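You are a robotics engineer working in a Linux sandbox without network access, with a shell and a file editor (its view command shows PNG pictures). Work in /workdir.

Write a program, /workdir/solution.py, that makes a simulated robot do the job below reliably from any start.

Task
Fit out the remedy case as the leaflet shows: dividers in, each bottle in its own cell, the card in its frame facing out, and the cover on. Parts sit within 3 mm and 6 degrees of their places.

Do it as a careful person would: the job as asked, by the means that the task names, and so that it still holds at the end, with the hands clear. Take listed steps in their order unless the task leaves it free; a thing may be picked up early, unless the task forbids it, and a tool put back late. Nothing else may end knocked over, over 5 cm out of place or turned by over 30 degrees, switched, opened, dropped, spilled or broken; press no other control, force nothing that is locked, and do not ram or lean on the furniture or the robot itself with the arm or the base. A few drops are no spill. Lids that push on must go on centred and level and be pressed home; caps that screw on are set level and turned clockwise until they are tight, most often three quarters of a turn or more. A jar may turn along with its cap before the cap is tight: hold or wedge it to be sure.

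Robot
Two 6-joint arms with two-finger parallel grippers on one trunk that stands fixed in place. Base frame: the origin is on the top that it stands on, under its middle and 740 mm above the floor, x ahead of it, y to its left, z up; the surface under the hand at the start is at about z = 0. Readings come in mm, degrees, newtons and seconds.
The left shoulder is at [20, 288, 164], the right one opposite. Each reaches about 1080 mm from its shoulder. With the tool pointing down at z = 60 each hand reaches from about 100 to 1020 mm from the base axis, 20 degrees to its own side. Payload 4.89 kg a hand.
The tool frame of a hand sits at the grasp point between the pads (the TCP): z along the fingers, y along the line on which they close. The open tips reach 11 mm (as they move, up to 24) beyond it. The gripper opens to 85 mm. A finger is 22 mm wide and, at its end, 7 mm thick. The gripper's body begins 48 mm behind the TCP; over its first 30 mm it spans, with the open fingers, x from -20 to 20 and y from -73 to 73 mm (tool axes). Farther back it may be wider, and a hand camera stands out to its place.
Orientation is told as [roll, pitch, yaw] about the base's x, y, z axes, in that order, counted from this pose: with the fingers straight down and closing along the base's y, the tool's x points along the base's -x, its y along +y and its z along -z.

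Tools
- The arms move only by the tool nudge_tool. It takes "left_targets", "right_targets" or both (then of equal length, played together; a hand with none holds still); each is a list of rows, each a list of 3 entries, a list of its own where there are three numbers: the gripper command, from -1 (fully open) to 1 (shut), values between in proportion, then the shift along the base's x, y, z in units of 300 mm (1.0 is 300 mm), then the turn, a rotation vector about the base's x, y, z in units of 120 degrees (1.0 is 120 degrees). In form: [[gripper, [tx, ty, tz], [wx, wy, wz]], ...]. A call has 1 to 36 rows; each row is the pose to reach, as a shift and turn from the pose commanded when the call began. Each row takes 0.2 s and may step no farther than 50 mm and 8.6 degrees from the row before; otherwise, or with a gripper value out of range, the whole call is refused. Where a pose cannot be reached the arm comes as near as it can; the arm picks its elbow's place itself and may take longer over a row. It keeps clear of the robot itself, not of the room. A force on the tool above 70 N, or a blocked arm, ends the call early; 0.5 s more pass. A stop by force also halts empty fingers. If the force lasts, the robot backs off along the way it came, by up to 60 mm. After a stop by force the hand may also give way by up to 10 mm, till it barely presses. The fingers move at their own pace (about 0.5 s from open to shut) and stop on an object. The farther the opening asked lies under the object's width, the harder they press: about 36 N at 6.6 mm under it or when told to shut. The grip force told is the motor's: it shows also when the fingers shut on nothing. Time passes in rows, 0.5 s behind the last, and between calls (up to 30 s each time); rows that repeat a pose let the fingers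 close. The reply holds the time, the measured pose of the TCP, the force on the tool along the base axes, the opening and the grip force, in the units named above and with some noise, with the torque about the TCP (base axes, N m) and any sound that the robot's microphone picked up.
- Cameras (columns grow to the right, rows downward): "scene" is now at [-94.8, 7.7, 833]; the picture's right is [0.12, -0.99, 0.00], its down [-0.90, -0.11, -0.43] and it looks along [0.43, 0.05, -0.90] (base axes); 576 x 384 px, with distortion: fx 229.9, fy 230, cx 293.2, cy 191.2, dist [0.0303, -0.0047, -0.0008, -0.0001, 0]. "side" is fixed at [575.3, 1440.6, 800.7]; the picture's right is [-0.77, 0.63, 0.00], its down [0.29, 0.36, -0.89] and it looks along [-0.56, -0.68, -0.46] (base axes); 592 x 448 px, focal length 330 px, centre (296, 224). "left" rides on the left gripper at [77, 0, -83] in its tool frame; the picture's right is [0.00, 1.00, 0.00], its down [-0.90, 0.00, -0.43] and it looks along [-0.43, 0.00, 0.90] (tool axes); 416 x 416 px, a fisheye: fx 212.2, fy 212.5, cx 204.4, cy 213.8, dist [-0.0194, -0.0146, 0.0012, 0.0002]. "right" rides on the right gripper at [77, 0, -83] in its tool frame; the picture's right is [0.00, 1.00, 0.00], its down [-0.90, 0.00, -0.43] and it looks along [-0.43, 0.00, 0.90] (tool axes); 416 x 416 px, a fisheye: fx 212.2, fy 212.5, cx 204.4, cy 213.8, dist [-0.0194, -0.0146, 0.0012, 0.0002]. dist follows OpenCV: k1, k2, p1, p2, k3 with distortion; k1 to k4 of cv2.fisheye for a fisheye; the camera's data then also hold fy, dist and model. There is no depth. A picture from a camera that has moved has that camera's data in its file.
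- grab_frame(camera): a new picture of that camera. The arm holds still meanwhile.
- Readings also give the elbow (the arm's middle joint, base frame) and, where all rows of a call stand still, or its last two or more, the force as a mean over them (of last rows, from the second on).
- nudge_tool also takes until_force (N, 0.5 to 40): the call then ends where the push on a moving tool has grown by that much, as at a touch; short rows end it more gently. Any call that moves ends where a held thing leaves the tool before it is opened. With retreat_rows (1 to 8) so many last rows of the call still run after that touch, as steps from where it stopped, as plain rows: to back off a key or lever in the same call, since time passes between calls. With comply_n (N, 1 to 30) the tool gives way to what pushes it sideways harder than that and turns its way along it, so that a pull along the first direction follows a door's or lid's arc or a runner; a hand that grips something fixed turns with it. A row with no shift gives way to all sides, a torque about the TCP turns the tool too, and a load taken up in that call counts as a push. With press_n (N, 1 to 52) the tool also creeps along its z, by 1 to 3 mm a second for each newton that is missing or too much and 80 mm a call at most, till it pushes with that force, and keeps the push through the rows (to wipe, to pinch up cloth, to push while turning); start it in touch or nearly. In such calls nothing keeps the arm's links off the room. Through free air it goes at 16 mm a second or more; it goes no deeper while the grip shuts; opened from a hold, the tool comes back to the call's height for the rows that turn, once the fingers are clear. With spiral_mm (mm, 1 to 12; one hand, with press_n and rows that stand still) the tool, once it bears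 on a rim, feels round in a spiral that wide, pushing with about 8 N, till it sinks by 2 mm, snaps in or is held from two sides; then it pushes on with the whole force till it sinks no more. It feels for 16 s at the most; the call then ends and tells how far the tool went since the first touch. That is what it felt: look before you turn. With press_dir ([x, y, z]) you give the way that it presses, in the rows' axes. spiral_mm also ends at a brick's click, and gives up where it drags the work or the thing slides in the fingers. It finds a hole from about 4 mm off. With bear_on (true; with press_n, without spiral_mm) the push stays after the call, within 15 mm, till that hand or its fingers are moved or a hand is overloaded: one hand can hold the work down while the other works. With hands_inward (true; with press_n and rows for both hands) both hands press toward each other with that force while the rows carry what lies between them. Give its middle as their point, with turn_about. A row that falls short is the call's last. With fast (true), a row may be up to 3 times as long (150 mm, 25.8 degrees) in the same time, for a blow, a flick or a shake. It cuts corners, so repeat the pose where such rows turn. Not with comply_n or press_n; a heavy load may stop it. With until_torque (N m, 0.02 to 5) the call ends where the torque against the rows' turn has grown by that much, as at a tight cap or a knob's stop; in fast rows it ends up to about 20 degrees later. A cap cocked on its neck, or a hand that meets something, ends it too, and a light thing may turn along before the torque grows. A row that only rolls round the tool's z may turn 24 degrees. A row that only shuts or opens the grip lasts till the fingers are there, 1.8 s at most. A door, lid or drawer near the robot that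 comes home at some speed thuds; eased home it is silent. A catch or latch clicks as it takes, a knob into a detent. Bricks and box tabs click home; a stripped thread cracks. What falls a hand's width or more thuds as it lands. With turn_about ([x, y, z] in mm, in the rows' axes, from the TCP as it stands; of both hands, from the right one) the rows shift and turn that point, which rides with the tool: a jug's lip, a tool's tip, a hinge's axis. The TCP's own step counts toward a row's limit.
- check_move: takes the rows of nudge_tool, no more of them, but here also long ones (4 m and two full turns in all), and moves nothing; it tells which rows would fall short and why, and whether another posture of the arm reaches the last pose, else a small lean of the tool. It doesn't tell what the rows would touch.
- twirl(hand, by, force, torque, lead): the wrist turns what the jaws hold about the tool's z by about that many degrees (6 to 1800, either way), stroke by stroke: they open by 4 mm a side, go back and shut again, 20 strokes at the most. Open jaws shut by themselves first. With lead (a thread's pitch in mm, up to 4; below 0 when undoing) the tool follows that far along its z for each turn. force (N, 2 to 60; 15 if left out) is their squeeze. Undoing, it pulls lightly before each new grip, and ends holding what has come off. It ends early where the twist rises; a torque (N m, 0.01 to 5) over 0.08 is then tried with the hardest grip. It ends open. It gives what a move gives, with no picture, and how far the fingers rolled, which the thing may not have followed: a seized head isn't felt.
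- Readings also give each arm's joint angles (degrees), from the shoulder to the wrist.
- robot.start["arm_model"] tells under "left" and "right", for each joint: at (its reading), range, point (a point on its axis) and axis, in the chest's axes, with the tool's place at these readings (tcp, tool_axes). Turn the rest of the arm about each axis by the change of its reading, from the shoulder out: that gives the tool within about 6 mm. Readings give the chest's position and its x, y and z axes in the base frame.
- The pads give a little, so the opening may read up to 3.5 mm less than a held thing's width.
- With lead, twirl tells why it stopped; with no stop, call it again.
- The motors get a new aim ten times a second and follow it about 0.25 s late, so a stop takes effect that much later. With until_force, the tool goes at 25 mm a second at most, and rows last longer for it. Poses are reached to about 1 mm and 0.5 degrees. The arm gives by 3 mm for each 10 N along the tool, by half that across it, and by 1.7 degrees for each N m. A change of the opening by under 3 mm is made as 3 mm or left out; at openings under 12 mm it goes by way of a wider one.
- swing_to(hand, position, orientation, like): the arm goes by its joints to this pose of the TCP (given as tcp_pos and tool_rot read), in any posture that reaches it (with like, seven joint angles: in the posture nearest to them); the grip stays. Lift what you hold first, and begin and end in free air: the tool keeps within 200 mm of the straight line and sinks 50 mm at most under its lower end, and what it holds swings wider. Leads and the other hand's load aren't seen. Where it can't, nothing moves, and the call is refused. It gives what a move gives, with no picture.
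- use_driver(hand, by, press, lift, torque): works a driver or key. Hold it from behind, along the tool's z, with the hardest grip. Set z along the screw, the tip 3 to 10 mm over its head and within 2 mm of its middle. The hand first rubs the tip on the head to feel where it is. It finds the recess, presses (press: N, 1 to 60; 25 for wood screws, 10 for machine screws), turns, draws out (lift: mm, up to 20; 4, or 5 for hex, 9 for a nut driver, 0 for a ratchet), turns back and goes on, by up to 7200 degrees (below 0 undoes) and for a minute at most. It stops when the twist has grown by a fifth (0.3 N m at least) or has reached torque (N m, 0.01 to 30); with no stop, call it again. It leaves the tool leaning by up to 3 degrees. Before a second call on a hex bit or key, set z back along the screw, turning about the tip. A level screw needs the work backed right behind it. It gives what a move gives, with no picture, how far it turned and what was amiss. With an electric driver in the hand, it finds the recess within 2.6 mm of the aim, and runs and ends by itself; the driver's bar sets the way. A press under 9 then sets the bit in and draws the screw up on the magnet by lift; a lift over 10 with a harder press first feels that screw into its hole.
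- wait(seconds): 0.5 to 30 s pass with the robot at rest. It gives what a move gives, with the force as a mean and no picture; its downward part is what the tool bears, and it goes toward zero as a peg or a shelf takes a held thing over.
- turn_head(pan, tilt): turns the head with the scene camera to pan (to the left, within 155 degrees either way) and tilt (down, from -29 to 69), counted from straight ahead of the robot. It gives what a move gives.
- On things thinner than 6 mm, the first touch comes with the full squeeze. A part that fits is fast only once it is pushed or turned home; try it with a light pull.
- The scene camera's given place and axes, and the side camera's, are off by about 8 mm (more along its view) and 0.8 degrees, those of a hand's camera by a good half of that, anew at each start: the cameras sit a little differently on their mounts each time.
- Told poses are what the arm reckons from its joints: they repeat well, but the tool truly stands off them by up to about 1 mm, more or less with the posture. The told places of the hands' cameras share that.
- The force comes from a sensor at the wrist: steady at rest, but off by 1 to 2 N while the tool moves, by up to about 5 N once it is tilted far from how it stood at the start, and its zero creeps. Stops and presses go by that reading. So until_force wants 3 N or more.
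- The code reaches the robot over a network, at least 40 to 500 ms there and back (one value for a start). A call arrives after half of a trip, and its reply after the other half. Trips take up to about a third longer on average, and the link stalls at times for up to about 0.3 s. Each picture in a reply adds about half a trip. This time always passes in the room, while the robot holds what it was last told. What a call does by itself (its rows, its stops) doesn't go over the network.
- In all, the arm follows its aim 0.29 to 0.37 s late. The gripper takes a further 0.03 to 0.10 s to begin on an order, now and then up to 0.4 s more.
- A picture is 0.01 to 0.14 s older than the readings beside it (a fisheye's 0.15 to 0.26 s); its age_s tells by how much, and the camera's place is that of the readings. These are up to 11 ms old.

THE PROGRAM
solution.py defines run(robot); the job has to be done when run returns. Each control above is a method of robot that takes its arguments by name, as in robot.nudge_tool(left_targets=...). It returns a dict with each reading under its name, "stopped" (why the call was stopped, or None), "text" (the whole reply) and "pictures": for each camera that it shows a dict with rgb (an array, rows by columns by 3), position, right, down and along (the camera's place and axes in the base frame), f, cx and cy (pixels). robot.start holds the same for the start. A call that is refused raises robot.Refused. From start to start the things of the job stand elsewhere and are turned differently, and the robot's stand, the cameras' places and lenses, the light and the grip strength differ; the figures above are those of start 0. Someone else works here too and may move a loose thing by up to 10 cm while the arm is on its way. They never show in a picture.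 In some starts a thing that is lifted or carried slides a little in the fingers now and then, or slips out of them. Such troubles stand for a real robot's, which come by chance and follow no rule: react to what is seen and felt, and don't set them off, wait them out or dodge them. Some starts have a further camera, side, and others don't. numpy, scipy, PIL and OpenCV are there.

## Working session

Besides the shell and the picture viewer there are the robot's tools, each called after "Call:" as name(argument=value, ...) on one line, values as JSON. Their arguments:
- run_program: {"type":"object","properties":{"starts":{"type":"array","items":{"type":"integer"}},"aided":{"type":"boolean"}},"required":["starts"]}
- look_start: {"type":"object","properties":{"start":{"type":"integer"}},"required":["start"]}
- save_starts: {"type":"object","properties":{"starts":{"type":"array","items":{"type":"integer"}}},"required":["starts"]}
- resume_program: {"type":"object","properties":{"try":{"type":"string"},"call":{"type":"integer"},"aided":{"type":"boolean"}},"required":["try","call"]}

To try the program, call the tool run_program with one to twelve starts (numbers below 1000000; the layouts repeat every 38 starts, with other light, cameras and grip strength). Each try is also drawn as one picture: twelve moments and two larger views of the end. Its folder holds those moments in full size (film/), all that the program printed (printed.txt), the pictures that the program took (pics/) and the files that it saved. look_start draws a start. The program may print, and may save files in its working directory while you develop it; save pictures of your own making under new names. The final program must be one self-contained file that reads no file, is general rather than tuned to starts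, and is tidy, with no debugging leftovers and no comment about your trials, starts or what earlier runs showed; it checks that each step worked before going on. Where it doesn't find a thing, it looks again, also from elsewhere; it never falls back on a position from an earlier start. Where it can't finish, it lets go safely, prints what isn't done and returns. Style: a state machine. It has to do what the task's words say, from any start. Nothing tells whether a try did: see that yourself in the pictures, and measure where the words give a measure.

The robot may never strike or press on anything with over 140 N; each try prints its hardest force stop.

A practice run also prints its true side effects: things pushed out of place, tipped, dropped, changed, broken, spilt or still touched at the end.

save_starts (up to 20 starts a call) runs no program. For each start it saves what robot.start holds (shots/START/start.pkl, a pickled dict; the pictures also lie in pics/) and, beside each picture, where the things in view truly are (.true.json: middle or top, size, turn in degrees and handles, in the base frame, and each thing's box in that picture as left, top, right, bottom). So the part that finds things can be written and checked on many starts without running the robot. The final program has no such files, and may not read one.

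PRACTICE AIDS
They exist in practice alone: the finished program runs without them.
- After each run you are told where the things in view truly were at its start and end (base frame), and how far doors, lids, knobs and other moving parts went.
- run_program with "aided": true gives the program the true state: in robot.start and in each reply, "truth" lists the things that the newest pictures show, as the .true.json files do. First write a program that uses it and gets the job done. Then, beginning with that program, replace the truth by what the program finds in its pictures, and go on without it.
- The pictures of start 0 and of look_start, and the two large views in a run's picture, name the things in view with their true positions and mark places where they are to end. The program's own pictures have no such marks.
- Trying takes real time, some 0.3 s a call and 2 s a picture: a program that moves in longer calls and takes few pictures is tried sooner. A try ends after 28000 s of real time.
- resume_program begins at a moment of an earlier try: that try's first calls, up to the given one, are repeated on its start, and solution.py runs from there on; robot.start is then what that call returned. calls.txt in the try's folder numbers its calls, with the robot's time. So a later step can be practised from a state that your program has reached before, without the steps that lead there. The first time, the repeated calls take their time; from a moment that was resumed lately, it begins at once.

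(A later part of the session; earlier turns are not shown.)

```bash
cd /workdir; sed -n 1,330p src/g_job.py
```

```text
# ---------------------------------------------------------------- the job

TRAVEL_Z = 130.0                # hand and load stay above this on their way
# Where the hand waits beside a part's place so that the camera sees past the part.
LOOKOUTS = {"divider": [(14, 0), (0, 0)], "cover": [(120, 0), (120, 50), (120, -50), (90, 0), (160, 0)]}
FINGER_GAP = {"divider": 17, "card": 14, "cover": 24}
BOTTLE_FINGER_GAP = 16
LEAST_ROOM, AMPLE_ROOM = 2.5, 10.0
MOST_TRIES = 8
MOST_OFFSET = 2.1               # a bottle that is farther from the middle of its cell is set again


class Step(Enum):
    SURVEY = auto()
    CHOOSE = auto()
    APPROACH = auto()
    SEARCH = auto()
    GRASP = auto()
    CARRY = auto()
    INSERT = auto()
    RELEASE = auto()
    CHECK = auto()
    INSPECT = auto()
    PUT_BACK = auto()
    RECOVER = auto()
    FINISH = auto()
    DONE = auto()


def hold_on(part, yaw, pitch):
    """The pose of a hand that holds a part, in the part's frame."""
    hold = frame(yaw=yaw, pitch=pitch) @ frame(z=tip_depth(part.width) - 7)
    return raised(hold, part.tips_z + 7 * np.cos(np.radians(pitch)) + 11 * abs(np.sin(np.radians(pitch))))


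def opening_for(part):
    return round(part.width + FINGER_GAP.get(part.kind, BOTTLE_FINGER_GAP))


def at_least(pose, z):
    return raised(pose, max(z - pose[2, 3], 0))


def by_rows(stages):
    """The values for each row of a move; each stage gives its number of rows and the values at its end."""
    table = np.array(stages, float)
    marks = np.cumsum(table[:, 0])
    return np.array([np.interp(np.arange(marks[-1] + 1), marks, column) for column in table.T[1:]]).T


class Job:
    def __init__(self, robot):
        self.arms = [Arm(robot, "left"), Arm(robot, "right")]
        self.scene = Scene()
        self.arm = self.arms[0]     # the arm at work
        self.part = None            # the part that is being fitted
        self.hold = None            # the hand's pose in that part's frame
        self.holding = self.is_mapped = self.is_inspected = False
        self.goal = None            # where that part goes, in the case's frame

    def run(self):
        step = Step.SURVEY
        while step is not Step.DONE:
            step = getattr(self, step.name.lower())()

    # ------------------------------------------------------------ moving about

    def room(self, pose, opening, but=None, enough=AMPLE_ROOM):
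        return clearance(hand_body(round(opening)), pose, self.scene.obstacles(but), enough)

    def is_passable(self, arm, pose, hold=None):
        """Whether an arm clears all things at a pose; with a hold, it has the part in its fingers."""
        part = None if hold is None else self.part
        if part and clearance(part.body, pose @ inv(hold), self.scene.obstacles(part), AMPLE_ROOM) < LEAST_ROOM:
            return False
        bottles = [(other.body, other.pose) for other in self.scene.bottles if other.pose is not None and other is not part]
        return (arm.posture(pose)[0] > LEAST_REACH - 4 and self.room(pose, part.width if part else arm.width, part) >= LEAST_ROOM
                and clearance(SHOULDER_BODY, arm.shoulder(pose), bottles) > 0)

    def ways(self, arm, start, end, hold=None, bulges=(0, 60, -60, 130)):
        for bulge in bulges:
            way = arm.arc(start, end, bulge)
            if all(self.is_passable(arm, pose, hold) for pose in way):
                yield way
            if len(way) == 1:
                break

    def lead(self, arm, goal, beyond=()):
        """Leads a hand over everything to a pose, if it can go on from there to the poses beyond."""
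        hold = self.hold if self.holding and arm is self.arm else None
        height = TRAVEL_Z + (24 if hold is None else hold[2, 3])
        is_near = gap_between(arm.aim, goal) < 12 and norm(turn_between(arm.aim, goal)) < 8
        start, end = (arm.aim, goal) if is_near else (at_least(arm.aim, height), at_least(goal, height))
        for way in self.ways(arm, start, end, hold):
            keys = [start, *thinned(way, 16), goal]
            if arm.can_follow([*keys, *beyond]):
                return arm.follow([start, *way, goal])
            meets_other_arm = arm.meets_other_arm
            if beyond and arm.can_follow(keys):
                arm.meets_other_arm = meets_other_arm
                break
        return False

    def park(self, arm, clear_of=None):
        """Lifts an arm out of the way. If asked, it turns its shoulder as far from a place as it can.

        True if it moved.
        """
        poses = [arm.parked(max(arm.side * arm.posture(arm.aim)[1], 0))]
        if clear_of is not None:
            poses = sorted(poses + [arm.parked(heading) for heading in (0, 45, 94, 130, 165)],
                           key=lambda pose: -norm(apply(arm.shoulder(pose), [140, 0, 0])[:2] - clear_of))
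        for pose in poses:
            if gap_between(arm.aim, pose) < 15:
                return False
            if self.lead(arm, pose):
                return True
        return False

    def travel(self, arm, goal, beyond=()):
        """Leads a hand to a pose with the other arm out of its way."""
        other = next(other for other in self.arms if other is not arm)
        nearest = min((pose[:2, 3] for pose in (goal, *beyond)), key=lambda place: norm(place - other.base))
        self.park(other, nearest if self.is_mapped and norm(nearest - other.base) < 300 else None)
        self.arm, arm.meets_other_arm = arm, False
        if self.lead(arm, goal, beyond):
            return True
        return arm.meets_other_arm and self.is_mapped and self.park(other, nearest) and self.lead(arm, goal, beyond)

    def snaps_from(self, arm, poses):
        return (arm.snap() for pose in poses if arm.reaches(pose) and self.travel(arm, pose))

    # ------------------------------------------------------------ getting to know the table

    def overview(self, arm, shift=0):
        near, far = (330, 110) if arm.side > 0 else (-280, -80)
        return self.snaps_from(arm, [frame(330, near + shift, 330, pitch=10), frame(470, near + shift, 300),
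                                     frame(470, far + shift, 300), frame(330, far + shift, 330, pitch=10)])

    def calibrate(self, arm):
        """Learns how a camera sits on its hand from three sides of the case."""
        centre = self.scene.case[:2, 3]
        heading = arm.posture(frame(*centre))[1]
        poses = [frame(*centre, z, heading + turn) @ frame(60)
                 for turn, z in ((-100, 155), (0, 230), (100, 155), (50, 170), (-50, 170))]
        shots = list(itertools.islice(self.snaps_from(arm, poses), 3))
        if len(shots) < 2:
            return False
        views = [arm.view(shot) for shot in shots]
        fit = fit_model(views, [Solid(case_boxes())], self.scene.case, ON_TABLE, (10, 6, 3, 2, 2), (5, 5, 5, 1, 1, 1))
        if fit.quality < 0.8:
            self.scene.case = self.scene.fit_case(views, guess_case(views)).pose
            return False
        arm.mount = arm.mount @ fit.mount
        sides = [fit.pose, fit.pose @ frame(yaw=180)]
        self.scene.case = self.scene.fit_case([arm.view(shot) for shot in shots], sides, searches=(2,)).pose
        return True

    def survey(self):
        scene, shots = self.scene, []
        for arm in self.arms:
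            own = list(self.overview(arm))
            arm.table_colour = np.median([picture["rgb"][40:220, 90:326] for picture, *_ in own], (0, 1, 2))
            shots += [(arm, shot) for shot in own]
        views = [arm.view(shot) for arm, shot in shots]
        scene.leaflet = find_leaflet(views)
        scene.case = scene.fit_case(views, guess_case(views)).pose
        if scene.case is None or not all(any(self.calibrate(arm) for _ in range(3)) for arm in self.arms[::-1]):
            return Step.FINISH
        views = [arm.view(shot) for arm, shot in shots]
        scene.see_cover(views)
        scene.see_rack(views)
        scene.see_bottles(views)
        self.is_mapped = True
        return Step.CHOOSE

    def search(self):
        """Looks over the whole table again, each time from other places."""
        scene, shift = self.scene, (0, 50, -50)[self.part.tries % 3]
        views = [arm.view(shot) for arm in self.arms for shot in self.overview(arm, shift)]
        scene.see_case(views)
        if self.part.is_bottle:
            scene.see_bottles(views)
        elif self.part is scene.cover:
            scene.see_cover(views)
        elif self.part.in_rack is not None:
            scene.see_rack(views)
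        return Step.CHOOSE

    # ------------------------------------------------------------ taking a part

    def choose(self):
        self.part = next((part for part in self.scene.parts if not part.fitted), None)
        if self.part is None:
            return Step.FINISH
        if self.part is self.scene.card and not self.is_inspected:
            return Step.INSPECT
        self.part.tries += 1
        if self.part.tries > MOST_TRIES:
            return Step.FINISH
        return Step.SEARCH if self.part.pose is None else Step.APPROACH

    def last_pose(self, goal, hold):
        """The hand's pose as it lets the part go; the card has to sink the last bit by itself."""
        hand = self.scene.case @ goal @ hold
        return raised(hand, max(LINER_Z + 3 - tips_z(hand), 0)) if self.part is self.scene.card else hand

    def goals(self, arm, hold):
        """The part's possible poses in the case's frame, the best for this arm and hold first."""
        part, rated = self.part, []
        for yaw in part.home_yaws:
            goal = part.home @ frame(yaw=yaw)
            hand = self.last_pose(goal, hold)
            if arm.reaches(hand, slack=3 * self.holding):
                room = self.room(hand, opening_for(part) - 4, part)
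                if room >= (0.3 if self.holding else 1.8):
                    rated.append((norm(turn_between(arm.aim, hand)) / 200 + abs(arm.posture(hand)[2]) / 100 - room, goal))
        return [goal for _, goal in sorted(rated, key=lambda entry: entry[0])]

    def grips(self, arm):
        """The holds by which an arm can take the part and bring it to its place, the best first.

        Each comes with its cost and the hand's poses on the way.
        """
        part, queue = self.part, []
        pitches = (0,) if part is self.scene.cover else (0, 10, 17, 24, 31, 38, 45, -10, -20, -30)
        for index, (yaw, pitch) in enumerate(itertools.product(part.grip_yaws, pitches)):
            hold = hold_on(part, yaw, pitch)
            radius, _, twist = arm.posture(part.pose @ hold)
            if arm.reaches(part.pose @ hold):
                cost = abs(twist) / 60 + max(pitch / 8, -pitch / 4) + 3 * (arm is not self.arm) + max(radius - 700, 0) / 30
                heapq.heappush(queue, (cost, index, False, hold))
        while queue:
            cost, index, has_room, hold = heapq.heappop(queue)
            hand = part.pose @ hold
            if not has_room:
                room = self.room(hand, opening_for(part), part)
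                if room >= LEAST_ROOM:
                    heapq.heappush(queue, (cost + AMPLE_ROOM - room, index, True, hold))
                continue
            for goal in self.goals(arm, hold)[:2]:
                last = self.last_pose(goal, hold)
                start, end = (at_least(pose, TRAVEL_Z + hold[2, 3]) for pose in (hand, last))
                if way := next(self.ways(arm, start, end, hold, (60, 0, 130)), None):
                    yield cost, hold, [hand, start, *thinned(way), last]
                    if part.is_bottle:
                        break

    def reach_part(self):
        """Brings a hand over the part. The arms take turns at trying a number of holds."""
        options = {arm: self.grips(arm) for arm in self.arms}
        for count in (1, 6, 12, 25, 25):
            batches = [(list(itertools.islice(options[arm], count)), arm) for arm in self.arms]
            for batch, arm in sorted((entry for entry in batches if entry[0]), key=lambda entry: entry[0][0][0]):
                for _, self.hold, poses in batch:
                    if self.travel(arm, at_least(poses[0], TRAVEL_Z + 30), poses):
                        return True
        return False

    def approach(self):
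        if not self.reach_part():
            return Step.SEARCH
        arm, part, hold = self.arm, self.part, self.hold
        hand = part.pose @ hold
        arm.set_opening(opening_for(part))
        expected = part.pose
        if not self.scene.see_part(arm.look(), part):
            return Step.SEARCH
        if part.is_bottle:
            part.pose, self.hold = part.pose @ frame(yaw=yaw_of(hand) - yaw_of(part.pose)), frame(yaw=-yaw_of(hold)) @ hold
        if gap_between(expected, part.pose) > 10 or self.room(part.pose @ self.hold, arm.opening, part) < LEAST_ROOM - 1:
            return Step.CHOOSE
        return Step.GRASP

    def rise(self):
        self.arm.follow([at_least(self.arm.aim, TRAVEL_Z + 30)])

    def is_held(self):
        return self.arm.width > min(self.part.width / 3, 3)

    def grasp(self):
        arm, part = self.arm, self.part
        hand = part.pose @ self.hold
        above = raised(hand, part.body.edges[0][:, 2].max() - part.tips_z + 8)
        if arm.follow([raised(hand, arm.aim[2, 3] - hand[2, 3]), above], 25, 0) and arm.follow([hand], 5, until_force=6):
            arm.set_opening(0)
            if abs(arm.width - part.width + 0.5) < (1.0 if part.width < 6 else 4):
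                self.holding, part.in_rack, part.origin = True, None, part.pose
                self.hold = inv(part.pose) @ shifted(hand, [0, 0, arm.pose[2, 3] - hand[2, 3]])
                self.see_hold(arm.look())
                return Step.CARRY
            arm.set_opening(opening_for(part))
        self.rise()
        return Step.CHOOSE

    # ------------------------------------------------------------ putting it in

    def see_hold(self, view):
        """Measures how the part sits in the fingers, given how deep it sits."""
        part, hand = self.part, self.arm.pose
        freedom = (3, 3, 0, 0, 0, 2) if part is self.scene.cover else (4, 0.3, 0, 0, 0, 0 if part.is_bottle else 0.3)
        fit = fit_model([view], part.looks, hand @ inv(self.hold), freedom, (3, 2))
        if fit.quality > 0.3:
            self.hold = inv(fit.pose) @ hand
        part.pose = hand @ inv(self.hold)
        return fit.quality > 0.3

    def hand_at(self, z, along=0.0, across=0.0, **turns):
        """The hand's pose that has the part over its place, with the middle of its foot at height z."""
        return self.scene.case @ self.goal @ frame(along, across, z - self.goal[2, 3], **turns) @ self.hold

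    def foot_z(self):
        return (self.arm.pose @ inv(self.hold))[2, 3]

    def hover(self):
        """Brings the part over its place in the case."""
        for self.goal in self.goals(self.arm, self.hold):
            hand = self.hand_at(TRAVEL_Z)
            for aside in LOOKOUTS.get(self.part.kind, [(0, 0)]):
                lookout = shifted(hand, apply(frame(yaw=yaw_of(hand)), [*aside, 0]))
                if self.is_held() and self.travel(self.arm, lookout, [hand, self.last_pose(self.goal, self.hold)]):
                    return self.is_held()
        return False

    def carry(self):
        arm, scene = self.arm, self.scene
        arm.follow([raised(arm.aim, 40)], step=15, settle=0)
        for _ in range(4):
            case = scene.case
            if not self.hover():
```

```bash
cd /workdir; sed -n 331,800p src/g_job.py
```

```text
                break
            self.part.pose = arm.pose @ inv(self.hold)
            if not scene.see_case([arm.look()]):
                break
            if gap_between(case, scene.case) < 4:
                return Step.INSERT
        return Step.PUT_BACK if self.is_held() else Step.RECOVER

    def insert(self):
        part = self.part
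        seated = getattr(self, "seat_bottle" if part.is_bottle else "seat_" + part.kind)()
        if not self.is_held():
            return Step.RECOVER
        if seated:
            return Step.RELEASE
        part.tries += 1
        return Step.CARRY if part.kind in ("divider", "card") and part.tries <= MOST_TRIES else Step.PUT_BACK

    def set_down(self, place, force):
        """Lowers the part from above to a pose until it meets something; gives how high above it that was."""
        hand = place @ self.hold
        self.arm.follow([raised(hand, self.arm.aim[2, 3] - hand[2, 3])])
        heights = np.r_[np.arange(self.arm.aim[2, 3] - hand[2, 3], 6, -5), np.arange(6, -6, -1.2)]
        self.arm.follow([raised(hand, height) for height in heights], until_force=force)
        return self.arm.pose[2, 3] - hand[2, 3]

    def seat_bottle(self):
        return -4.5 < self.set_down(self.scene.case @ self.goal, 3.5) < 22

    def rest_on_rim(self, rim_z, offsets, force):
        """Sets a flat part down on the case's rim beside its place, to learn how deep it sits in the fingers.

        A firm push also sets it level. Then the part and the case are measured again.
        """
        arm = self.arm
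        for across in sorted(offsets, key=abs):
            above = self.hand_at(LINER_Z + 14, across=across)
            if self.is_passable(arm, above, self.hold) and arm.can_follow([above, raised(above, -20)]):
                break
        else:
            return False
        arm.follow([above])
        arm.follow([self.hand_at(rim_z - 12, across=across)], 1.5, until_force=force)
        if abs(self.foot_z() - rim_z) > 10 or not self.is_held():
            return False
        self.hold = inv(level(arm.pose @ inv(self.hold), rim_z)) @ arm.pose
        arm.follow([self.hand_at(LINER_Z + 5, across=across), self.hand_at(LINER_Z + 5)], 20, 2)
        view = arm.look()
        return self.see_hold(view) and self.scene.see_case([view])

    def feel_for(self, top_z, depth, shifts, force):
        """Tries the part at shifts (along, across) from its place until it goes below the rim at top_z."""
        for shift in shifts:
            self.arm.follow([at_least(self.arm.aim, self.hand_at(top_z + 3)[2, 3]), self.hand_at(top_z + 3, *shift)])
            self.arm.follow([self.hand_at(top_z - depth - 2, *shift)], 1, until_force=force)
            if self.foot_z() < top_z - depth or not self.is_held():
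                self.hold = frame(*shift) @ self.hold
                return True
        return False

    def seat_card(self):
        shifts = sorted(grid_points(np.arange(-2, 3) * 1.2, np.arange(-3, 4) * 0.55, (0,))[:, :2].tolist(),
                        key=lambda shift: np.hypot(shift[0] / 2, shift[1]))
        if not (self.rest_on_rim(WALL_Z, [-71 - FRAME_Y], 3) and self.feel_for(FRAME_TOP_Z, 3, shifts[:23], 3)):
            return False
        last = self.last_pose(self.goal, self.hold)
        self.arm.follow([last], 1.5, until_force=7)
        return self.arm.pose[2, 3] < last[2, 3] + 3

    def sway_down(self, stages, sway, force):
        """Eases a flat part down between its guides, swaying across so that it drops into them.

        Each stage gives its rows, the heights of the part's two ends and its shift along its length.
        """
        length = np.ptp(self.part.body.edges[0][:, 0])
        poses = []
        for row, (first, second, along) in enumerate(by_rows(stages)):
            across = sway * np.sin(row * np.pi / 4)
            poses.append(self.hand_at((first + second) / 2, along, across, pitch=np.degrees((second - first) / length)))
        self.arm.follow(poses[:1])
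        return self.arm.follow(poses[1:], settle=2, until_force=force)

    def seat_divider(self):
        """Dips one end below the wall's top and pushes it against the wall, so that the other end clears."""
        rims = apply(inv(self.goal), [(87.8, 65.8, 0), (-87.8, -65.8, 0)])[:, 1]
        if not self.rest_on_rim(LINER_Z, rims, 14):
            return False
        free = self.arm.force[2]
        stages = [(0, 50, 55, -1.5), (12, 46, 51, -1.5), (12, 42, 45.5, -1.5), (12, 36.5, 43, -1.5),
                  (4, 36, 43, 1.8), (16, 35, 35, 2.6)]
        if not self.sway_down(stages, 1.5, 8) or self.arm.force[2] - free > 2.5:
            return False
        self.scene.move_case(self.scene.case @ self.goal @ frame(2.1) @ inv(self.goal))
        for _ in range(3):
            z = self.foot_z()
            self.sway_down([(0, z + 1, z + 1, 0), (24, FLOOR_Z - 6, FLOOR_Z - 6, 0)], 0.6, 14)
            if self.foot_z() < FLOOR_Z + 2:
                return True
        return False

    def seat_cover(self):
        """Hooks one corner of the cover over the liner, draws it tight and lets the other corners down."""
        arm = self.arm
        arm.follow([self.hand_at(TRAVEL_Z - 5)])
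        arm.follow([self.hand_at(LINER_Z + 14)], 5, until_force=5)
        arm.follow([self.hand_at(LINER_Z + 12, yaw=2.5), self.hand_at(LINER_Z - 12, yaw=2.5)], 1.5, until_force=18)
        if abs(self.foot_z() - LINER_Z) > 10 or not self.is_held():
            return False
        self.hold = inv(level(arm.pose @ inv(self.hold), LINER_Z)) @ arm.pose
        self.see_hold(arm.look())
        for side in (1, -1, 1, -1):
            stages = [(0, 57, 6, 2.5, 0), (8, 49, 6, 2.5, 0), (8, 49, 6, -2, 0.8), (24, 42.5, 0, -2, 1.2), (4, 42, 0, -1, 0)]
            poses = [self.hand_at(z, side * shift, side * shift, yaw=sway * np.sin(row * np.pi / 4),
                                  pitch=side * np.degrees(dip / 180), roll=-side * np.degrees(dip / 136))
                     for row, (z, dip, shift, sway) in enumerate(by_rows(stages))]
            arm.follow([at_least(arm.aim, poses[0][2, 3]), poses[0]])
            arm.follow(poses[1:], until_force=15)
            arm.follow([raised(arm.aim, WALL_Z - 9 - self.foot_z())], 1, until_force=20)
            if self.foot_z() < WALL_Z + 1.5 or not self.is_held():
                return True
        return False

    def let_go(self):
        arm, part = self.arm, self.part
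        arm.set_opening(opening_for(part) - 4)
        self.holding = False
        arm.follow([raised(arm.aim, 8), raised(arm.aim, 24), at_least(raised(arm.aim, 34), TRAVEL_Z + 30)])

    def release(self):
        self.part.pose, self.is_inspected = self.scene.case @ self.goal, self.is_inspected and not self.part.is_bottle
        self.let_go()
        return Step.CHECK

    def put_back(self):
        """Returns the part to where it was taken from, or failing that sets it down where it is."""
        arm, part = self.arm, self.part
        hand = part.origin @ self.hold
        arm.follow([at_least(arm.aim, TRAVEL_Z + self.hold[2, 3])])
        is_back = self.travel(arm, at_least(hand, TRAVEL_Z + self.hold[2, 3]), [hand])
        if not self.is_held():
            return Step.RECOVER
        part.pose = part.origin if is_back else level(arm.pose @ inv(self.hold), 0)
        self.set_down(part.pose, 4)
        self.let_go()
        return Step.SEARCH

    def recover(self):
        """The part has slipped out of the fingers."""
        self.holding, self.part.pose = False, None
        self.arm.set_opening(opening_for(self.part))
        self.rise()
        return Step.CHOOSE

    # ------------------------------------------------------------ checking

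    def press_top(self, z, force):
        """Comes down on the part with shut fingers, no lower than z; gives the height that the tips reached."""
        arm = self.arm
        start = arm.aim
        arm.set_opening(0)
        arm.follow([raised(start, min(z + 18 - tips_z(start), 0))])
        arm.follow([raised(start, z - tips_z(start))], 1.5, until_force=force)
        reached = tips_z(arm.pose)
        arm.follow([raised(start, 10)])
        return reached

    def is_card_home(self):
        card, top = self.part, FRAME_FLOOR_Z + CARD_HEIGHT
        if self.press_top(top + 1.8, 5) > top + 3:
            return False
        poses = [level(card.pose, TRAVEL_Z + 30) @ frame(0, -out, 0, 90 + turn)
                 for out in (30, 70, 0) for turn in (0, 40, -40, 80, -80)]
        band = apply(card.home, grid_points(range(-20, 21, 4), (-1,), (35, 37, 39)))
        for arm in sorted(self.arms, key=lambda arm: arm is not self.arm):
            for view in map(arm.view, self.snaps_from(arm, poses)):
                self.scene.see_case([view])
                greenness, share = view.mean_over("is green", apply(self.scene.case, band))
                if share > 0.5:
                    card.pose = self.scene.case @ card.home @ frame(yaw=0 if greenness > 0.15 else 180)
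                    return greenness > 0.15
        return True

    def is_cover_home(self):
        top = WALL_Z + KNOB_TOP
        return abs(self.press_top(top - 8, 25) - top) < 2

    def check(self):
        part, scene = self.part, self.scene
        if part is scene.cover:
            part.fitted = self.is_cover_home()
        elif part is scene.card:
            part.fitted = self.is_card_home()
        else:
            view = self.arm.look()
            part.fitted = scene.see_case([view]) and scene.offset_in_case([view], part) < 4
        return Step.CHOOSE

    def inspect(self):
        """Measures all bottles from two sides, and takes up again those that are off."""
        arm, scene = self.arm, self.scene
        heading = arm.posture(scene.case)[1]
        poses = [frame(*scene.case[:2, 3], 190, heading + turn) @ frame(60) for turn in (90, -90, 0, 140, -140)]
        views = [arm.view(shot) for shot in itertools.islice(self.snaps_from(arm, poses), 2)]
        if views and scene.see_case(views):
            for part in scene.bottles:
                part.fitted = scene.offset_in_case(views, part) < (MOST_OFFSET if part.tries < 3 else 3)
        self.is_inspected = True
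        return Step.CHOOSE

    def finish(self):
        for arm in self.arms:
            self.park(arm)
        missing = [part.name for part in self.scene.parts if not part.fitted]
        print("Not done: " + ", ".join(missing) if missing else "The case is fitted out.")
        return Step.DONE


def run(robot):
    Job(robot).run()
```

```bash
cd /workdir; ls dev; cat dev/build.py; cat dev/lib.py; cat dev/log.py dev/sumry.py dev/ed.py
```

```text
base.py
build.py
corr0L.npy
ed.py
errs.py
events.py
exp1.py
geo.py
lib.py
log.py
mounts.pkl
rel.py
show.py
sumry.py
t1.py
t10.py
t11.py
t12.py
t13.py
t14.py
t15.py
t16.py
t17.py
t18.py
t19.py
t2.py
t20.py
t21.py
t22.py
t23.py
t24.py
t25.py
t26.py
t27.py
t28.py
t29.py
t3.py
t30.py
t31.py
t32.py
t33.py
t34.py
t4.py
t5.py
t6.py
t7.py
t8.py
t9.py
tail.py
"""build.py clean | dev [stop=NAME] [resume=RUN:CALL] [code=...]"""
import glob,sys,pickle
src=''.join(open(f).read() for f in sorted(glob.glob('/workdir/src/[a-y]_*.py')))
if sys.argv[1]!='clean':
    opts=''
    for a in sys.argv[2:]:
        k,v=a.split('=',1)
        if k=='stop': opts+=f'STOP_AFTER = {v!r}\n'
        if k=='code': opts+=open(v).read()+'\n'
        if k=='resume':
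            run,call=v.split(':'); rec,states=pickle.load(open(f'/workdir/runs/{run}/rec.pkl','rb'))
            st=[s for s in states if s[0]==int(call)][-1]; print('resume at',st[:2])
            opts+=f'RESUME = {st!r}\nRESUME_START = { {k:v for k,v in rec[0][2].items() if k in ("arm_model","chest position","chest axes")}!r}\n'
    src+=open('/workdir/dev/tail.py').read().replace('#OPTIONS',opts)
open('/workdir/solution.py','w').write(src)
compile(src,'solution.py','exec')
import glob,pickle,sys,time,json,os
import numpy as np
np.set_printoptions(precision=2,suppress=True,linewidth=200)
_src=''.join(open(f).read() for f in sorted(glob.glob('/workdir/src/[a-y]_*.py')))
open('/tmp/whole.py','w').write(_src); sys.path.insert(0,'/tmp')
from whole import *
from PIL import Image
def load(f): return pickle.load(open(f,'rb'))
def save(im,f): Image.fromarray(np.ascontiguousarray(np.clip(im,0,255).astype(np.uint8))).save(f)
def tile(ims,cols):
    ims=[i if i.ndim==3 else np.dstack([i]*3) for i in ims]
    h=max(i.shape[0] for i in ims); w=max(i.shape[1] for i in ims)
    M=np.zeros((h*((len(ims)+cols-1)//cols),w*cols,3),np.uint8)
    for j,i in enumerate(ims): M[(j//cols)*h:(j//cols)*h+i.shape[0],(j%cols)*w:(j%cols)*w+i.shape[1]]=np.clip(i,0,255)
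    return M
def campose(d):
    c=np.eye(4); u,_,vt=np.linalg.svd(np.array([d['right'],d['down'],d['along']],float).T); c[:3,:3]=u@vt; c[:3,3]=d['position']; return c
def dataview(s,n,mount=None):
    m=load(f'/workdir/runs/008_start{s}/meta.pkl'); d=load(f'/workdir/runs/008_start{s}/{n}.pkl')
    h,(p,R),o=m['reads'][n]; tool=np.eye(4); tool[:3,:3]=R@np.diag([-1.,1,-1]); tool[:3,3]=p
    bias=np.mean([np.array(load(f'/workdir/runs/008_start{s}/{k}.pkl')['position'])-r[1][0]-r[1][1]@[77,0,-82.6] for k,r in m['reads'].items() if r[0]==h],0)
    c=shifted(campose(d),-bias)
    return View(d,c if mount is None else c@mount,[(finger_screen(o),tool)],np.mean([np.median(load(f'/workdir/runs/008_start{s}/{n[0]}_s{i}.pkl')['rgb'][40:220,90:326].reshape(-1,3),0) for i in (0,1)],0))
def truth(s): return load(f'/workdir/runs/008_start{s}/meta.pkl')['truth']
def truecase(s):
    t=truth(s)[0]; return frame(*t['centre'][:2],0,t['yaw'])@frame(0,4)
def xyy(T): return np.array([T[0,3],T[1,3],yaw_of(T)])
def six(T): return np.r_[T[:3,3],Rotation.from_matrix(T[:3,:3]).as_rotvec(degrees=True)]
def overlay(v,solid,pose,k=4,size=None,pad=14):
    pts,found,n,st=match_edges(v,solid,pose,2)
    im=cv2.resize(v.rgb,None,fx=k,fy=k,interpolation=cv2.INTER_CUBIC); im=np.clip(im*(200/np.percentile(im,99)),0,255).astype(np.uint8)
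    px=v.project(apply(pose,pts))
    for p,q,s in zip(px,found,st):
        ok=s>0.03 and norm(p-q)<1
        cv2.circle(im,tuple(np.round((p+0.5)*k-0.5).astype(int)),1,(0,255,255) if ok else (255,0,255),-1)
    c=v.project(pose[None,:3,3]) if not len(px) else px
    a=np.maximum((c.min(0)-pad)*k,0).astype(int); b=((c.max(0)+pad)*k).astype(int)
    return np.rot90(im[a[1]:b[1],a[0]:b[0]],2)
STARTS=[1,3,5,14,16,20,22,23,24,35]
import whole
class Run:
    """a recorded dev run"""
    def __init__(s,name):
        s.dir=f'/workdir/runs/{name}'; s.rec,s.states=load(s.dir+'/rec.pkl')
    def state(s,n): return pickle.loads([x for x in s.states if x[0]<n][-1][2])
    def after(s,n): return pickle.loads([x for x in s.states if x[0]>=n][0][2])
    def rgb(s,n): return cv2.imread(s.dir+'/p%04d.png'%n)[...,::-1]
    def job(s,n,after=False):
        """the job as at the state in which call n was made, with the arms' readings of then"""
        class R: start=s.rec[0][2]; Refused=Exception
        job=Job(R()); st=s.after(n) if after else s.state(n)
        for p,d in zip(job.scene.parts,st['parts']): vars(p).update({k:v for k,v in d.items() if k in ('pose','fitted','tries','in_rack','origin')})
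        vars(job.scene).update(st['scene'])
        for a,d in zip(job.arms,st['arms']): vars(a).update(d)
        job.arm=job.arms[st['arm']]; job.part=job.scene.parts[st['part']] if st['part'] is not None else None
        vars(job).update(st['job'])
        last=[r for r in s.rec[:n+1] if r[2] and 'left_tcp_pos' in r[2]][-1][2]
        for a in job.arms: a.read(last); a.aim=a.pose
        return job
    def view(s,n,job=None):
        job=job or s.job(n); cam=s.rec[n][1]['camera']; arm=job.arms[cam=='right']
        if arm.table_colour is None:
            st=s.after(n)['arms'][cam=='right']; arm.table_colour,arm.mount,arm.camera_offsets=st['table_colour'],st['mount'],st['camera_offsets']
        pic=dict(s.rec[n][2]['pictures'][cam],rgb=s.rgb(n))
        class R:
            def grab_frame(self,camera): return {'pictures':{cam:pic}}
        arm.robot=R(); return arm.look()
    def truth(s,n): return [r for r in s.rec[:n+1] if r[2] and 'truth' in r[2]][-1][2]['truth']
def big(rgb,k=2): return np.rot90(cv2.resize(np.ascontiguousarray(rgb),None,fx=k,fy=k,interpolation=cv2.INTER_CUBIC),2)
def joined(first,second,n):
    """a resumed run with the calls of the run that it came from"""
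    a,b=Run(first),Run(second); b.rec=a.rec[:n+1]+b.rec[1:]; return b
"""log.py RUN [from] [to] [regex]: a run's log without repeats"""
import sys,re
lines=open(f'/workdir/runs/{sys.argv[1]}/log.txt').read().split('\n')
a=int(sys.argv[2]) if len(sys.argv)>2 else 0; b=int(sys.argv[3]) if len(sys.argv)>3 else 10**6
pat=sys.argv[4] if len(sys.argv)>4 else '.'
n=0; fails=0
for l in lines:
    m=re.match(r'\s+#(\d+)',l)
    if m: n=int(m.group(1))
    if not a<=n<=b or not re.search(pat,l): continue
    if 'check fails' in l:
        fails+=1
        if fails>2: continue
        l=l[:170]
    elif fails>2: print('  (%d failed checks)'%fails); fails=0
    else: fails=0
    if 'grab_frame' in l and pat=='.': l=l.split()[0]+' pic'
    print(re.sub(r'\.0\b','',l.replace(', ',',').replace("{'until_force': ","uf").strip())[:230])
"""sumry.py RUN...: one line a part"""
import sys,re
for run in sys.argv[1:]:
    print('==',run); cur=None; out=[]
    n=0
    for l in open(f'/workdir/runs/{run}/log.txt'):
        m=re.match(r'\s+#(\d+)',l)
        if m: n=int(m.group(1))
        m=re.match(r'([A-Z_]+) ?(.*)',l)
        if m and m.group(1)!='CHOOSE':
            if m.group(2)!=cur: cur=m.group(2); out.append('\n%s #%d:'%(''.join(w[:3] for w in cur.split()[:3] if w!='bottle'),n))
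            out.append(' '+m.group(1)[:2])
        elif 'STOP' in l: out.append('(%s)'%re.search(r'pos \[[^,]*,[^,]*, ([^\]]*)\]',l).group(1))
        elif 'TRUTH' in l and 'case' not in l:
            m=re.search(r'TRUTH (\w+).*?\[(.*?)\].*?\[(.*?)\].*tilt (.*)',l); a,b=eval(m.group(2)),eval(m.group(3))
            if a[2]<53 and b[2]<53: out.append(' <%s %d,%d t%s>'%(m.group(1),b[0]-a[0],b[1]-a[1],m.group(4)))
        elif 'Error' in l or 'REFUSED' in l: out.append(' !'+l.strip()[:100])
    print(''.join(out).strip())
class Ed:
    def __init__(s,name): s.p='/workdir/src/'+name; s.s=open(s.p).read()
    def sub(s,old,new):
        assert s.s.count(old)==1,(s.s.count(old),old); s.s=s.s.replace(old,new); return s
    def between(s,a,b,new):
        assert s.s.count(a)==1,(s.s.count(a),a); i=s.s.index(a); j=s.s.index(b,i) if b else len(s.s); s.s=s.s[:i]+new+s.s[j:]; return s
    def save(s): open(s.p,'w').write(s.s)
```

```bash
cd /workdir; python3 dev/sumry.py $(ls runs | grep ^021) | grep -Ev '^[a-z0-9]+ #[0-9]+: AP GR CA IN(\([0-9.]+\))+ RE CH$|#0: SU$' | cut -c1-400
```

```text
== 021_start18
car #384: IN
car #424: IN AP GR CA IN(89.0)(83.6)(84.5) RE CH
 #489: FI
== 021_start19
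bludro #210: AP GR CA IN(124.3) PU(116.8) SE AP GR CA IN(92.3) RE CH
car #440: IN
car #497: IN AP GR CA IN(89.1) RE CH
 #561: FI
== 021_start2
yeldro #193: AP GR CA IN(130.8) PU(122.8) SE AP GR CA IN(92.9) RE CH
car #431: IN AP GR CA IN(90.4)(86.6)(86.9)(86.4)(86.6)(86.7)(86.6)(86.5)(86.5)(86.6)(86.4)(86.8)(86.4)(85.3)(86.6)(86.5)(86.5)(86.5)(86.5)(87.0)(86.3)(85.7)(86.7)(86.4) CA IN(90.5)(86.7)(86.6)(86.5)(86.6)(86.5)(86.7)(86.6)(86.5)(86.7)(86.6)(86.5)(86.6)(86.6)(86.8)(86.5)(86.5)(86.2)(86.5)(86.7)(86.5)(86.4)(86.3)(86.6) CA IN(90.5)(86.4)(86.7)(86.3)(86.3)(86.4)(86.4)(86.6)(86.4)(86.4)(86.4)(86.5)(86.
== 021_start21
redpil #365: AP(304.3) GR CA IN(88.2) RE CH
car #395: IN AP GR CA IN(89.0)(84.9)(84.9)(85.0)(85.0)(85.1)(84.7)(85.3)(84.9)(85.2)(84.7)(85.1)(84.8)(80.3) RE CH
 #483: FI
== 021_start3
blupil #334: AP GR CA(208.4) RE SE SE AP SE SE SE AP SE SE FI
== 021_start30
car #382: IN
car #405: IN AP GR CA IN(91.2)(85.8)(87.6) RE CH
 #474: FI
== 021_start31
#0: SU FI
== 021_start34
shodiv1 #98: AP GR CA(83.4) RE SE SE SE SE SE SE SE FI
== 021_start35
car #383: IN AP GR CA IN(89.5) RE CH
 #444: FI
== 021_start36
shodiv3 #148: AP GR CA IN(84.9)(49.1)(49.2)(49.2) CA IN(88.9)(49.0) RE CH
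grepil #430: AP GR CA(208.4) RE SE AP GR CA IN(86.7) RE CH
car #538: IN
car #561: IN AP GR CA IN(89.2) RE CH
 #625: FI
== 021_start37
bludro #207: AP GR AP GR CA IN(94.6) RE CH
car #480: IN AP GR CA IN(89.5) RE CH
 #541: FI
== 021_start8
car #383: IN AP GR CA IN(88.8)(84.6) RE CH
 #449: FI
```

View /workdir/start0/pics/000_scene.png

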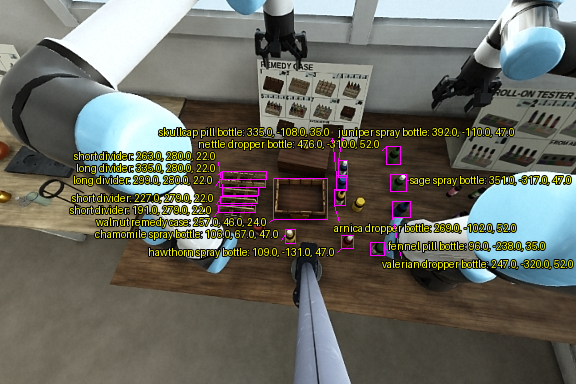

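```bash
cd /workdir; cat dev/tail.py; echo; python3 dev/log.py 021_start34 95 135; echo ======; python3 dev/log.py 021_start3 330 365
```

```text
# ======================================================== development only
import pickle, sys, time, traceback
_LOG = open("log.txt", "w")
_REC = []
def _log(*a):
    _LOG.write(" ".join(str(x) for x in a) + "\n"); _LOG.flush()
def _six(T):
    if T is None: return None
    return np.round(np.r_[T[:3, 3], Rotation.from_matrix(T[:3, :3]).as_euler("xyz", degrees=True)], 1).tolist()
class _Spy:
    def __init__(s, robot):
        s.r, s.start, s.Refused, s.n, s.job, s.truth = robot, robot.start, robot.Refused, 0, None, {}
        _REC.append(("start", {}, {k: v for k, v in robot.start.items() if k != "pictures"}))
    def __getattr__(s, name):
        def call(**kw):
            s.n += 1
            try:
                reply = getattr(s.r, name)(**kw)
            except s.r.Refused as e:
                _log("  #%d %s REFUSED %s" % (s.n, name, e)); _REC.append((name, kw, None)); raise
            lean = {k: v for k, v in reply.items() if k != "pictures"}
            if reply.get("pictures"):
                lean["pictures"] = {c: {k: v for k, v in p.items() if k != "rgb"} for c, p in reply["pictures"].items()}
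                for c, p in reply["pictures"].items():
                    cv2.imwrite("p%04d.png" % s.n, np.ascontiguousarray(p["rgb"][..., ::-1]))
            _REC.append((name, kw, lean))
            h = "left" if "left_targets" in kw else "right"
            if name == "nudge_tool":
                extra = {k: v for k, v in kw.items() if "targets" not in k}
                _log("  #%d %.0fs %s rows %d %s pos %s rot %s F %s T %s w %s %s" % (s.n, reply["time_s"], h[0], len(kw[h + "_targets"]), extra or "", reply[h + "_tcp_pos"], reply[h + "_tool_rot"],
                     reply[h + "_contact_force"], reply[h + "_wrist_torque"], reply[h + "_grip_width"], ("STOP " + reply["stopped"]) if reply["stopped"] else ""),
                     *["%s=%s" % (k, v) for k, v in reply.items() if "sound" in k or "heard" in k or "micro" in k])
            elif name == "check_move":
                if any("short" in k for k in reply): _log("  #%d check fails: %s" % (s.n, reply["text"][:300].replace("\n", " ")))
            else:
                _log("  #%d %s" % (s.n, name))
            if name == "grab_frame" and "truth" in reply and s.job and s.job.holding:
                a = s.job.arm; near = min(reply["truth"], key=lambda t: norm(apply(a.pose, [0, 0, -30]) - t["centre"]))
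                if norm(apply(inv(a.pose), near["centre"])[:2]) < 25: _log("     held", near["name"][:14], np.round(apply(inv(a.pose), near["centre"]), 1).tolist(), "tilt", near["tilt"])
            if "truth" in reply:
                for i, t in enumerate(reply["truth"]):
                    if "divider" in t["name"]: continue
                    old = s.truth.get(t["name"])
                    own = s.job and s.job.holding and norm(s.job.arm.pose[:2, 3] - t["centre"][:2]) < 40 and t["centre"][2] > 30 and "case" not in t["name"]
                    if old and not own and norm(np.subtract(old["centre"], t["centre"])) > 1.8:
                        _log("     TRUTH %s %s yaw %s -> %s yaw %s tilt %s" % (t["name"], old["centre"], old["yaw"], t["centre"], t["yaw"], t["tilt"]))
                    s.truth[t["name"]] = t
            return reply
        return call
_fit_model = fit_model
def fit_model(views, models, pose, *a, **k):
    fit = _fit_model(views, models, pose, *a, **k)
    f = sys._getframe(1)
    while f.f_code.co_name in ("<listcomp>", "best_fit", "fit_case", "<genexpr>"): f = f.f_back
    _log("     fit %s q %.2f n %d at %s moved %s" % (f.f_code.co_name, fit.quality, fit.count, _six(fit.pose), _six(inv(pose) @ fit.pose)))
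    return fit
def _trace(name):
    inner = getattr(Job, name)
    def outer(self):
        t = time.process_time()
        _log("%s %s" % (name.upper(), self.part.name if self.part and name != "choose" else ""))
        _STATES.append((self.arm.robot.n, name, pickle.dumps(_state(self))))
        step = inner(self)
        if time.process_time() - t > 6: _log("     cpu %.1f" % (time.process_time() - t))
        if name == "check" and STOP_AFTER and self.part.name == STOP_AFTER: return Step.DONE
        return step
    setattr(Job, name, outer)
_STATES = []
def _state(job):
    sc = job.scene
    return dict(parts=[{k: v for k, v in vars(p).items() if k not in ("looks", "body", "boxes")} for p in sc.parts],
                scene={k: v for k, v in vars(sc).items() if k not in ("parts", "card", "cover", "bottles")},
                arms=[{k: v for k, v in vars(a).items() if k != "robot"} for a in job.arms], arm=job.arms.index(job.arm),
                part=sc.parts.index(job.part) if job.part else None,
                job={k: v for k, v in vars(job).items() if k not in ("arms", "arm", "scene", "part")})
def _restore(job, st):
    for p, d in zip(job.scene.parts, st["parts"]): vars(p).update({k: v for k, v in d.items() if k in ("pose", "fitted", "tries", "in_rack", "origin") or k not in vars(p)})
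    vars(job.scene).update(st["scene"])
    for a, d in zip(job.arms, st["arms"]): vars(a).update(d)
    job.arm = job.arms[st["arm"]]; job.part = job.scene.parts[st["part"]] if st["part"] is not None else None
    vars(job).update(st["job"])
for _s in Step:
    if _s is not Step.DONE: _trace(_s.name.lower())
STOP_AFTER = None
RESUME = None
#OPTIONS
def run(robot):
    t0 = time.time(); job = None
    if RESUME:
        n, name, blob = RESUME
        robot.start.update({k: v for k, v in RESUME_START.items() if k not in robot.start})
    spy = _Spy(robot)
    try:
        job = spy.job = Job(spy)
        if RESUME:
            spy.n = n; _restore(job, pickle.loads(blob)); step = Step[name.upper()]
            while step is not Step.DONE: step = getattr(job, step.name.lower())()
        else:
            job.run()
    except Exception:
        _log(traceback.format_exc()); print(traceback.format_exc()[-600:])
    pickle.dump((_REC, _STATES), open("rec.pkl", "wb"))
    print("calls", spy.n, "real %.0f cpu %.0f" % (time.time() - t0, time.process_time()), "tries", "".join(str(min(p.tries, 9)) for p in job.scene.parts))

#95 213s l rows 26 uf14} pos [287.6,15.2,45.5] rot [-0.1,24.3,-96.1] F [-1,-0.9,0.6] T [0.16,-0.16,-0.05] w 4.1 STOP stopped in row 25 (left hand): the force on the tool changed by as much as was asked; the commanded pose now lies
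RELEASE long divider 2
#96 215s l rows 3  pos [287.6,15.2,45.5] rot [-0.1,24.3,-96.1] F [-1,-0.7,-0.8] T [0.14,-0.18,-0.06] w 16.8
#97 217s l rows 6  pos [287.1,15.7,159.8] rot [-0.1,24.3,-96.1] F [-0.8,-0.8,-1.4] T [0.21,-0.15,-0.06] w 16.8
CHECK long divider 2
#98 pic
fit see_case q 0.91 n 478 at [266.4,24.6,0,0,0,84.1] moved [0.3,-0.1,0,0,0,-0.3]
fit offset_in_case q 0.96 n 106 at [288.3,21.7,8,0,0,84.1] moved [-0.6,-0.1,0,0,0,0]
CHOOSE
APPROACH short divider 1
#100 222s l rows 11  pos [261.2,297.3,160.2] rot [0,24,-67.5] F [-1.3,-0.5,-1.3] T [0.15,-0.19,-0.09] w 16.8
#101 224s l rows 3  pos [261.2,297.2,160.1] rot [0,24.1,-67.5] F [-0.9,-0.8,-1] T [0.19,-0.15,-0.08] w 20.9
#102 pic
fit see_rack q 0.97 n 231 at [258.8,304,0,0,0,-67.5] moved [-0,0.3,0,0,0,0.1]
fit see_part q 1.00 n 72 at [258.6,304.2,6,0,0,-67.5] moved [-0.3,-0.1,0,0,0,-0]
GRASP short divider 1
#103 227s l rows 5  pos [260.7,298.3,72.4] rot [0,24.1,-67.5] F [-1.5,-0.5,-0.8] T [0.11,-0.21,-0.08] w 20.9
#104 229s l rows 7 uf6} pos [261.5,298.3,43.4] rot [0,24.1,-67.5] F [-1.6,-0.8,-0.7] T [0.17,-0.22,-0.1] w 20.9
#105 231s l rows 3  pos [261.6,298.2,43.5] rot [0,24.1,-67.5] F [-1.3,-0.6,-0.1] T [0.11,-0.18,-0.07] w 4.1
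#106 pic
held short divider [3,-0.2,-22.2] tilt 0
fit see_hold q 0.96 n 70 at [259.2,304.3,6,0,0.1,-67.2] moved [0.5,0.1,0,0,0,0.3]
CARRY short divider 1
#107 234s l rows 3  pos [261.4,298.2,83.4] rot [0,24,-67.5] F [-0.5,-0.2,-1.2] T [0.11,-0.08,-0.05] w 0 STOP stopped in row 3 (left hand): the held thing left the tool; the commanded pose is now the measured one
RECOVER short divider 1
#108 236s l rows 3  pos [261.5,298.2,83.4] rot [0,24.1,-67.5] F [-1,-0.8,-0.8] T [0.17,-0.15,-0.09] w 20.9
#109 237s l rows 3  pos [261.6,297.8,159.8] rot [0.1,24,-67.5] F [-1.4,-0.4,-0.7] T [0.11,-0.2,-0.1] w 20.9
CHOOSE
SEARCH short divider 1
#111 242s l rows 13  pos [329.9,280.1,329.9] rot [-0.2,10.3,-0.2] F [-0.5,0.4,-0.1] T [-0.06,-0.06,-0.01] w 20.9
#112 pic
#114 245s l rows 7  pos [469.7,279.9,300.1] rot [0,0.1,-0.2] F [-0.5,0.2,-0.2] T [-0.04,-0.08,-0.01] w 20.9
#115 pic
#117 249s l rows 9  pos [469.5,59.6,300.1] rot [0,0.1,-0.2] F [0,0.5,-0.2] T [-0.08,0,-0.01] w 20.9
#118 pic
#120 253s l rows 7  pos [330,60,330.4] rot [-0.1,9.8,0.1] F [0.1,0.3,-0.1] T [-0.03,0.02,0] w 20.9
#121 pic
#123 257s l rows 13  pos [449.5,286.1,599.8] rot [0.1,-0.2,0.2] F [-0.2,-0.1,-0.4] T [0.02,-0.03,-0.01] w 20.9
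#125 261s r rows 11  pos [329.9,-329.9,329.9] rot [0.1,9.8,0.1] F [-0.7,-0.5,0.2] T [0.05,-0.12,0] w 85.3
#126 pic
#128 265s r rows 7  pos [470,-329.8,300] rot [-0.1,0.1,0.1] F [-1.1,0.1,-1] T [-0.02,-0.15,0.01] w 85.3
#129 pic
#131 268s r rows 8  pos [470.2,-129.9,300] rot [-0.1,0,0.1] F [-1.2,0.7,-0.3] T [-0.11,-0.2,-0.02] w 85.3
#132 pic
#134 272s r rows 7  pos [329.8,-130.1,329.9] rot [0,9.8,0] F [-0.7,0.5,-0.1] T [-0.06,-0.09,-0.02] w 85.3
#135 pic
fit see_case q 0.81 n 4972 at [266,25,0,0,0,84.2] moved [0.3,0.4,0,0,0,0.1]
CHOOSE
SEARCH short divider 1
======
#330 627s r rows 2  pos [123.5,189.9,216.2] rot [0.1,0.1,45.6] F [0.2,-0.6,-0.7] T [0.09,0.02,-0.03] w 21.6
#331 635s r rows 35 uf3.5} pos [123.6,190.8,94.8] rot [0.1,0.1,45.1] F [-0.2,-0.3,0.3] T [0.04,-0.01,-0.03] w 21.6 STOP stopped in row 32 (right hand): the force on the tool changed by as much as was asked; the commanded pose now 
RELEASE blue spray bottle
#332 636s r rows 3  pos [123.6,190.8,94.8] rot [0.1,0.1,45.1] F [-0.3,-0.1,0.3] T [0.02,-0.03,-0.03] w 33.6
#333 638s r rows 4  pos [123.7,190.5,160.2] rot [0.2,0.1,45.1] F [0.3,-0.4,-0.3] T [0.06,0.06,-0.04] w 33.6
CHECK blue spray bottle
#334 pic
fit see_case q 0.72 n 589 at [189.1,190.7,0,0,0,-179.7] moved [0.6,-0,0,0,0,0.1]
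fit offset_in_case q 0.77 n 60 at [123.5,189.8,8,0,0,-179.7] moved [-0.5,-0.9,0,0,0,0]
CHOOSE
APPROACH blue pill bottle
#336 643s r rows 14  pos [458.1,-79.4,159.8] rot [0,-0.2,30] F [0.1,-0.1,-0.2] T [0.03,0.01,-0.04] w 33.6
#337 645s r rows 3  pos [458.1,-79.3,159.9] rot [0,-0.2,29.9] F [0.3,-0.1,-0.2] T [0.03,0.05,-0.03] w 41.7
#338 pic
fit see_bottle q 0.93 n 80 at [460.3,-76.3,0,0,0,0] moved [0.6,0.2,0,0,0,0]
GRASP blue pill bottle
#339 647s r rows 4  pos [460.2,-76.3,100] rot [0,-0.2,29.9] F [-0.1,-0.8,-0.4] T [0.12,-0.02,-0.03] w 41.7
#340 649s r rows 6 uf6} pos [460.2,-76.2,78.8] rot [0,-0.2,29.9] F [0.2,-0.4,-0.2] T [0.06,0.01,-0.04] w 41.7
#341 651s r rows 3  pos [460.1,-76.2,78.9] rot [0,-0.2,29.9] F [-0.1,0.1,0.5] T [0.02,0.04,-0.05] w 26.7
#342 pic
held skullcap pill  [-0.1,0.2,-43.9] tilt 1
fit see_hold q 0.86 n 99 at [460.7,-76,0,0,-0.2,29.9] moved [0.4,-0.1,-0,0,0,0]
CARRY blue pill bottle
#343 653s r rows 3  pos [459.4,-76.6,118.5] rot [0,-0.2,29.9] F [0.1,-0.1,-0.6] T [0.02,0,-0.05] w 26.7
#345 655s r rows 15  pos [450.9,-43.9,208.4] rot [-0.5,-0.1,33.2] F [0,-0.4,0] T [0.07,-0.01,-0.04] w 0 STOP stopped in row 5 (right hand): the held thing left the tool; the commanded pose is now the measured one heard=thud
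TRUTH skullcap pill bottle [459,-77,75] yaw 125 -> [484,-126,18] yaw -153 tilt 90
RECOVER blue pill bottle
#346 657s r rows 3  pos [451,-43.7,208.3] rot [-0.3,-0.1,33.2] F [0.2,-0.4,0.2] T [0.06,0.02,-0.02] w 42
#347 658s r rows 2  pos [451,-43.7,208.3] rot [-0.3,-0.1,33.2] F [0,-0.5,0] T [0.07,-0.01,-0.02] w 42
CHOOSE
SEARCH blue pill bottle
#349 662s r rows 15  pos [449.7,-286,600.5] rot [-0.1,0,-0.1] F [0.1,-0.3,-0.4] T [0.04,0.01,-0.05] w 42
#351 670s l rows 36  pos [382.7,465.5,385.5] rot [0,8.1,33.6] F [0.3,-1,-0.5] T [0.15,0.04,-0.02] w 16.8
#352 673s l rows 9  pos [330.3,280.2,329.7] rot [0,10.3,-0.1] F [-0.5,-0.5,-0.5] T [0.1,-0.05,-0.01] w 16.8
#353 pic
#355 676s l rows 7  pos [470.1,280,300.4] rot [-0.1,0.4,-0.1] F [-0.4,-0.8,-1] T [0.11,-0.06,0] w 16.8
#356 pic
#358 679s l rows 9  pos [470,59.9,300.3] rot [0,-0.1,-0.1] F [-0.4,0,-0.8] T [0.02,-0.04,0] w 16.8
#359 pic
#361 682s l rows 7  pos [330.6,59.9,330] rot [0.1,10,0] F [1,-0.7,-0.7] T [0.13,0.16,-0.01] w 16.8
#362 pic
#364 686s l rows 13  pos [450.1,286.2,599.6] rot [-0.1,0,0] F [0.3,-0.2,-0.8] T [0.07,0.04,0.01] w 16.8
```

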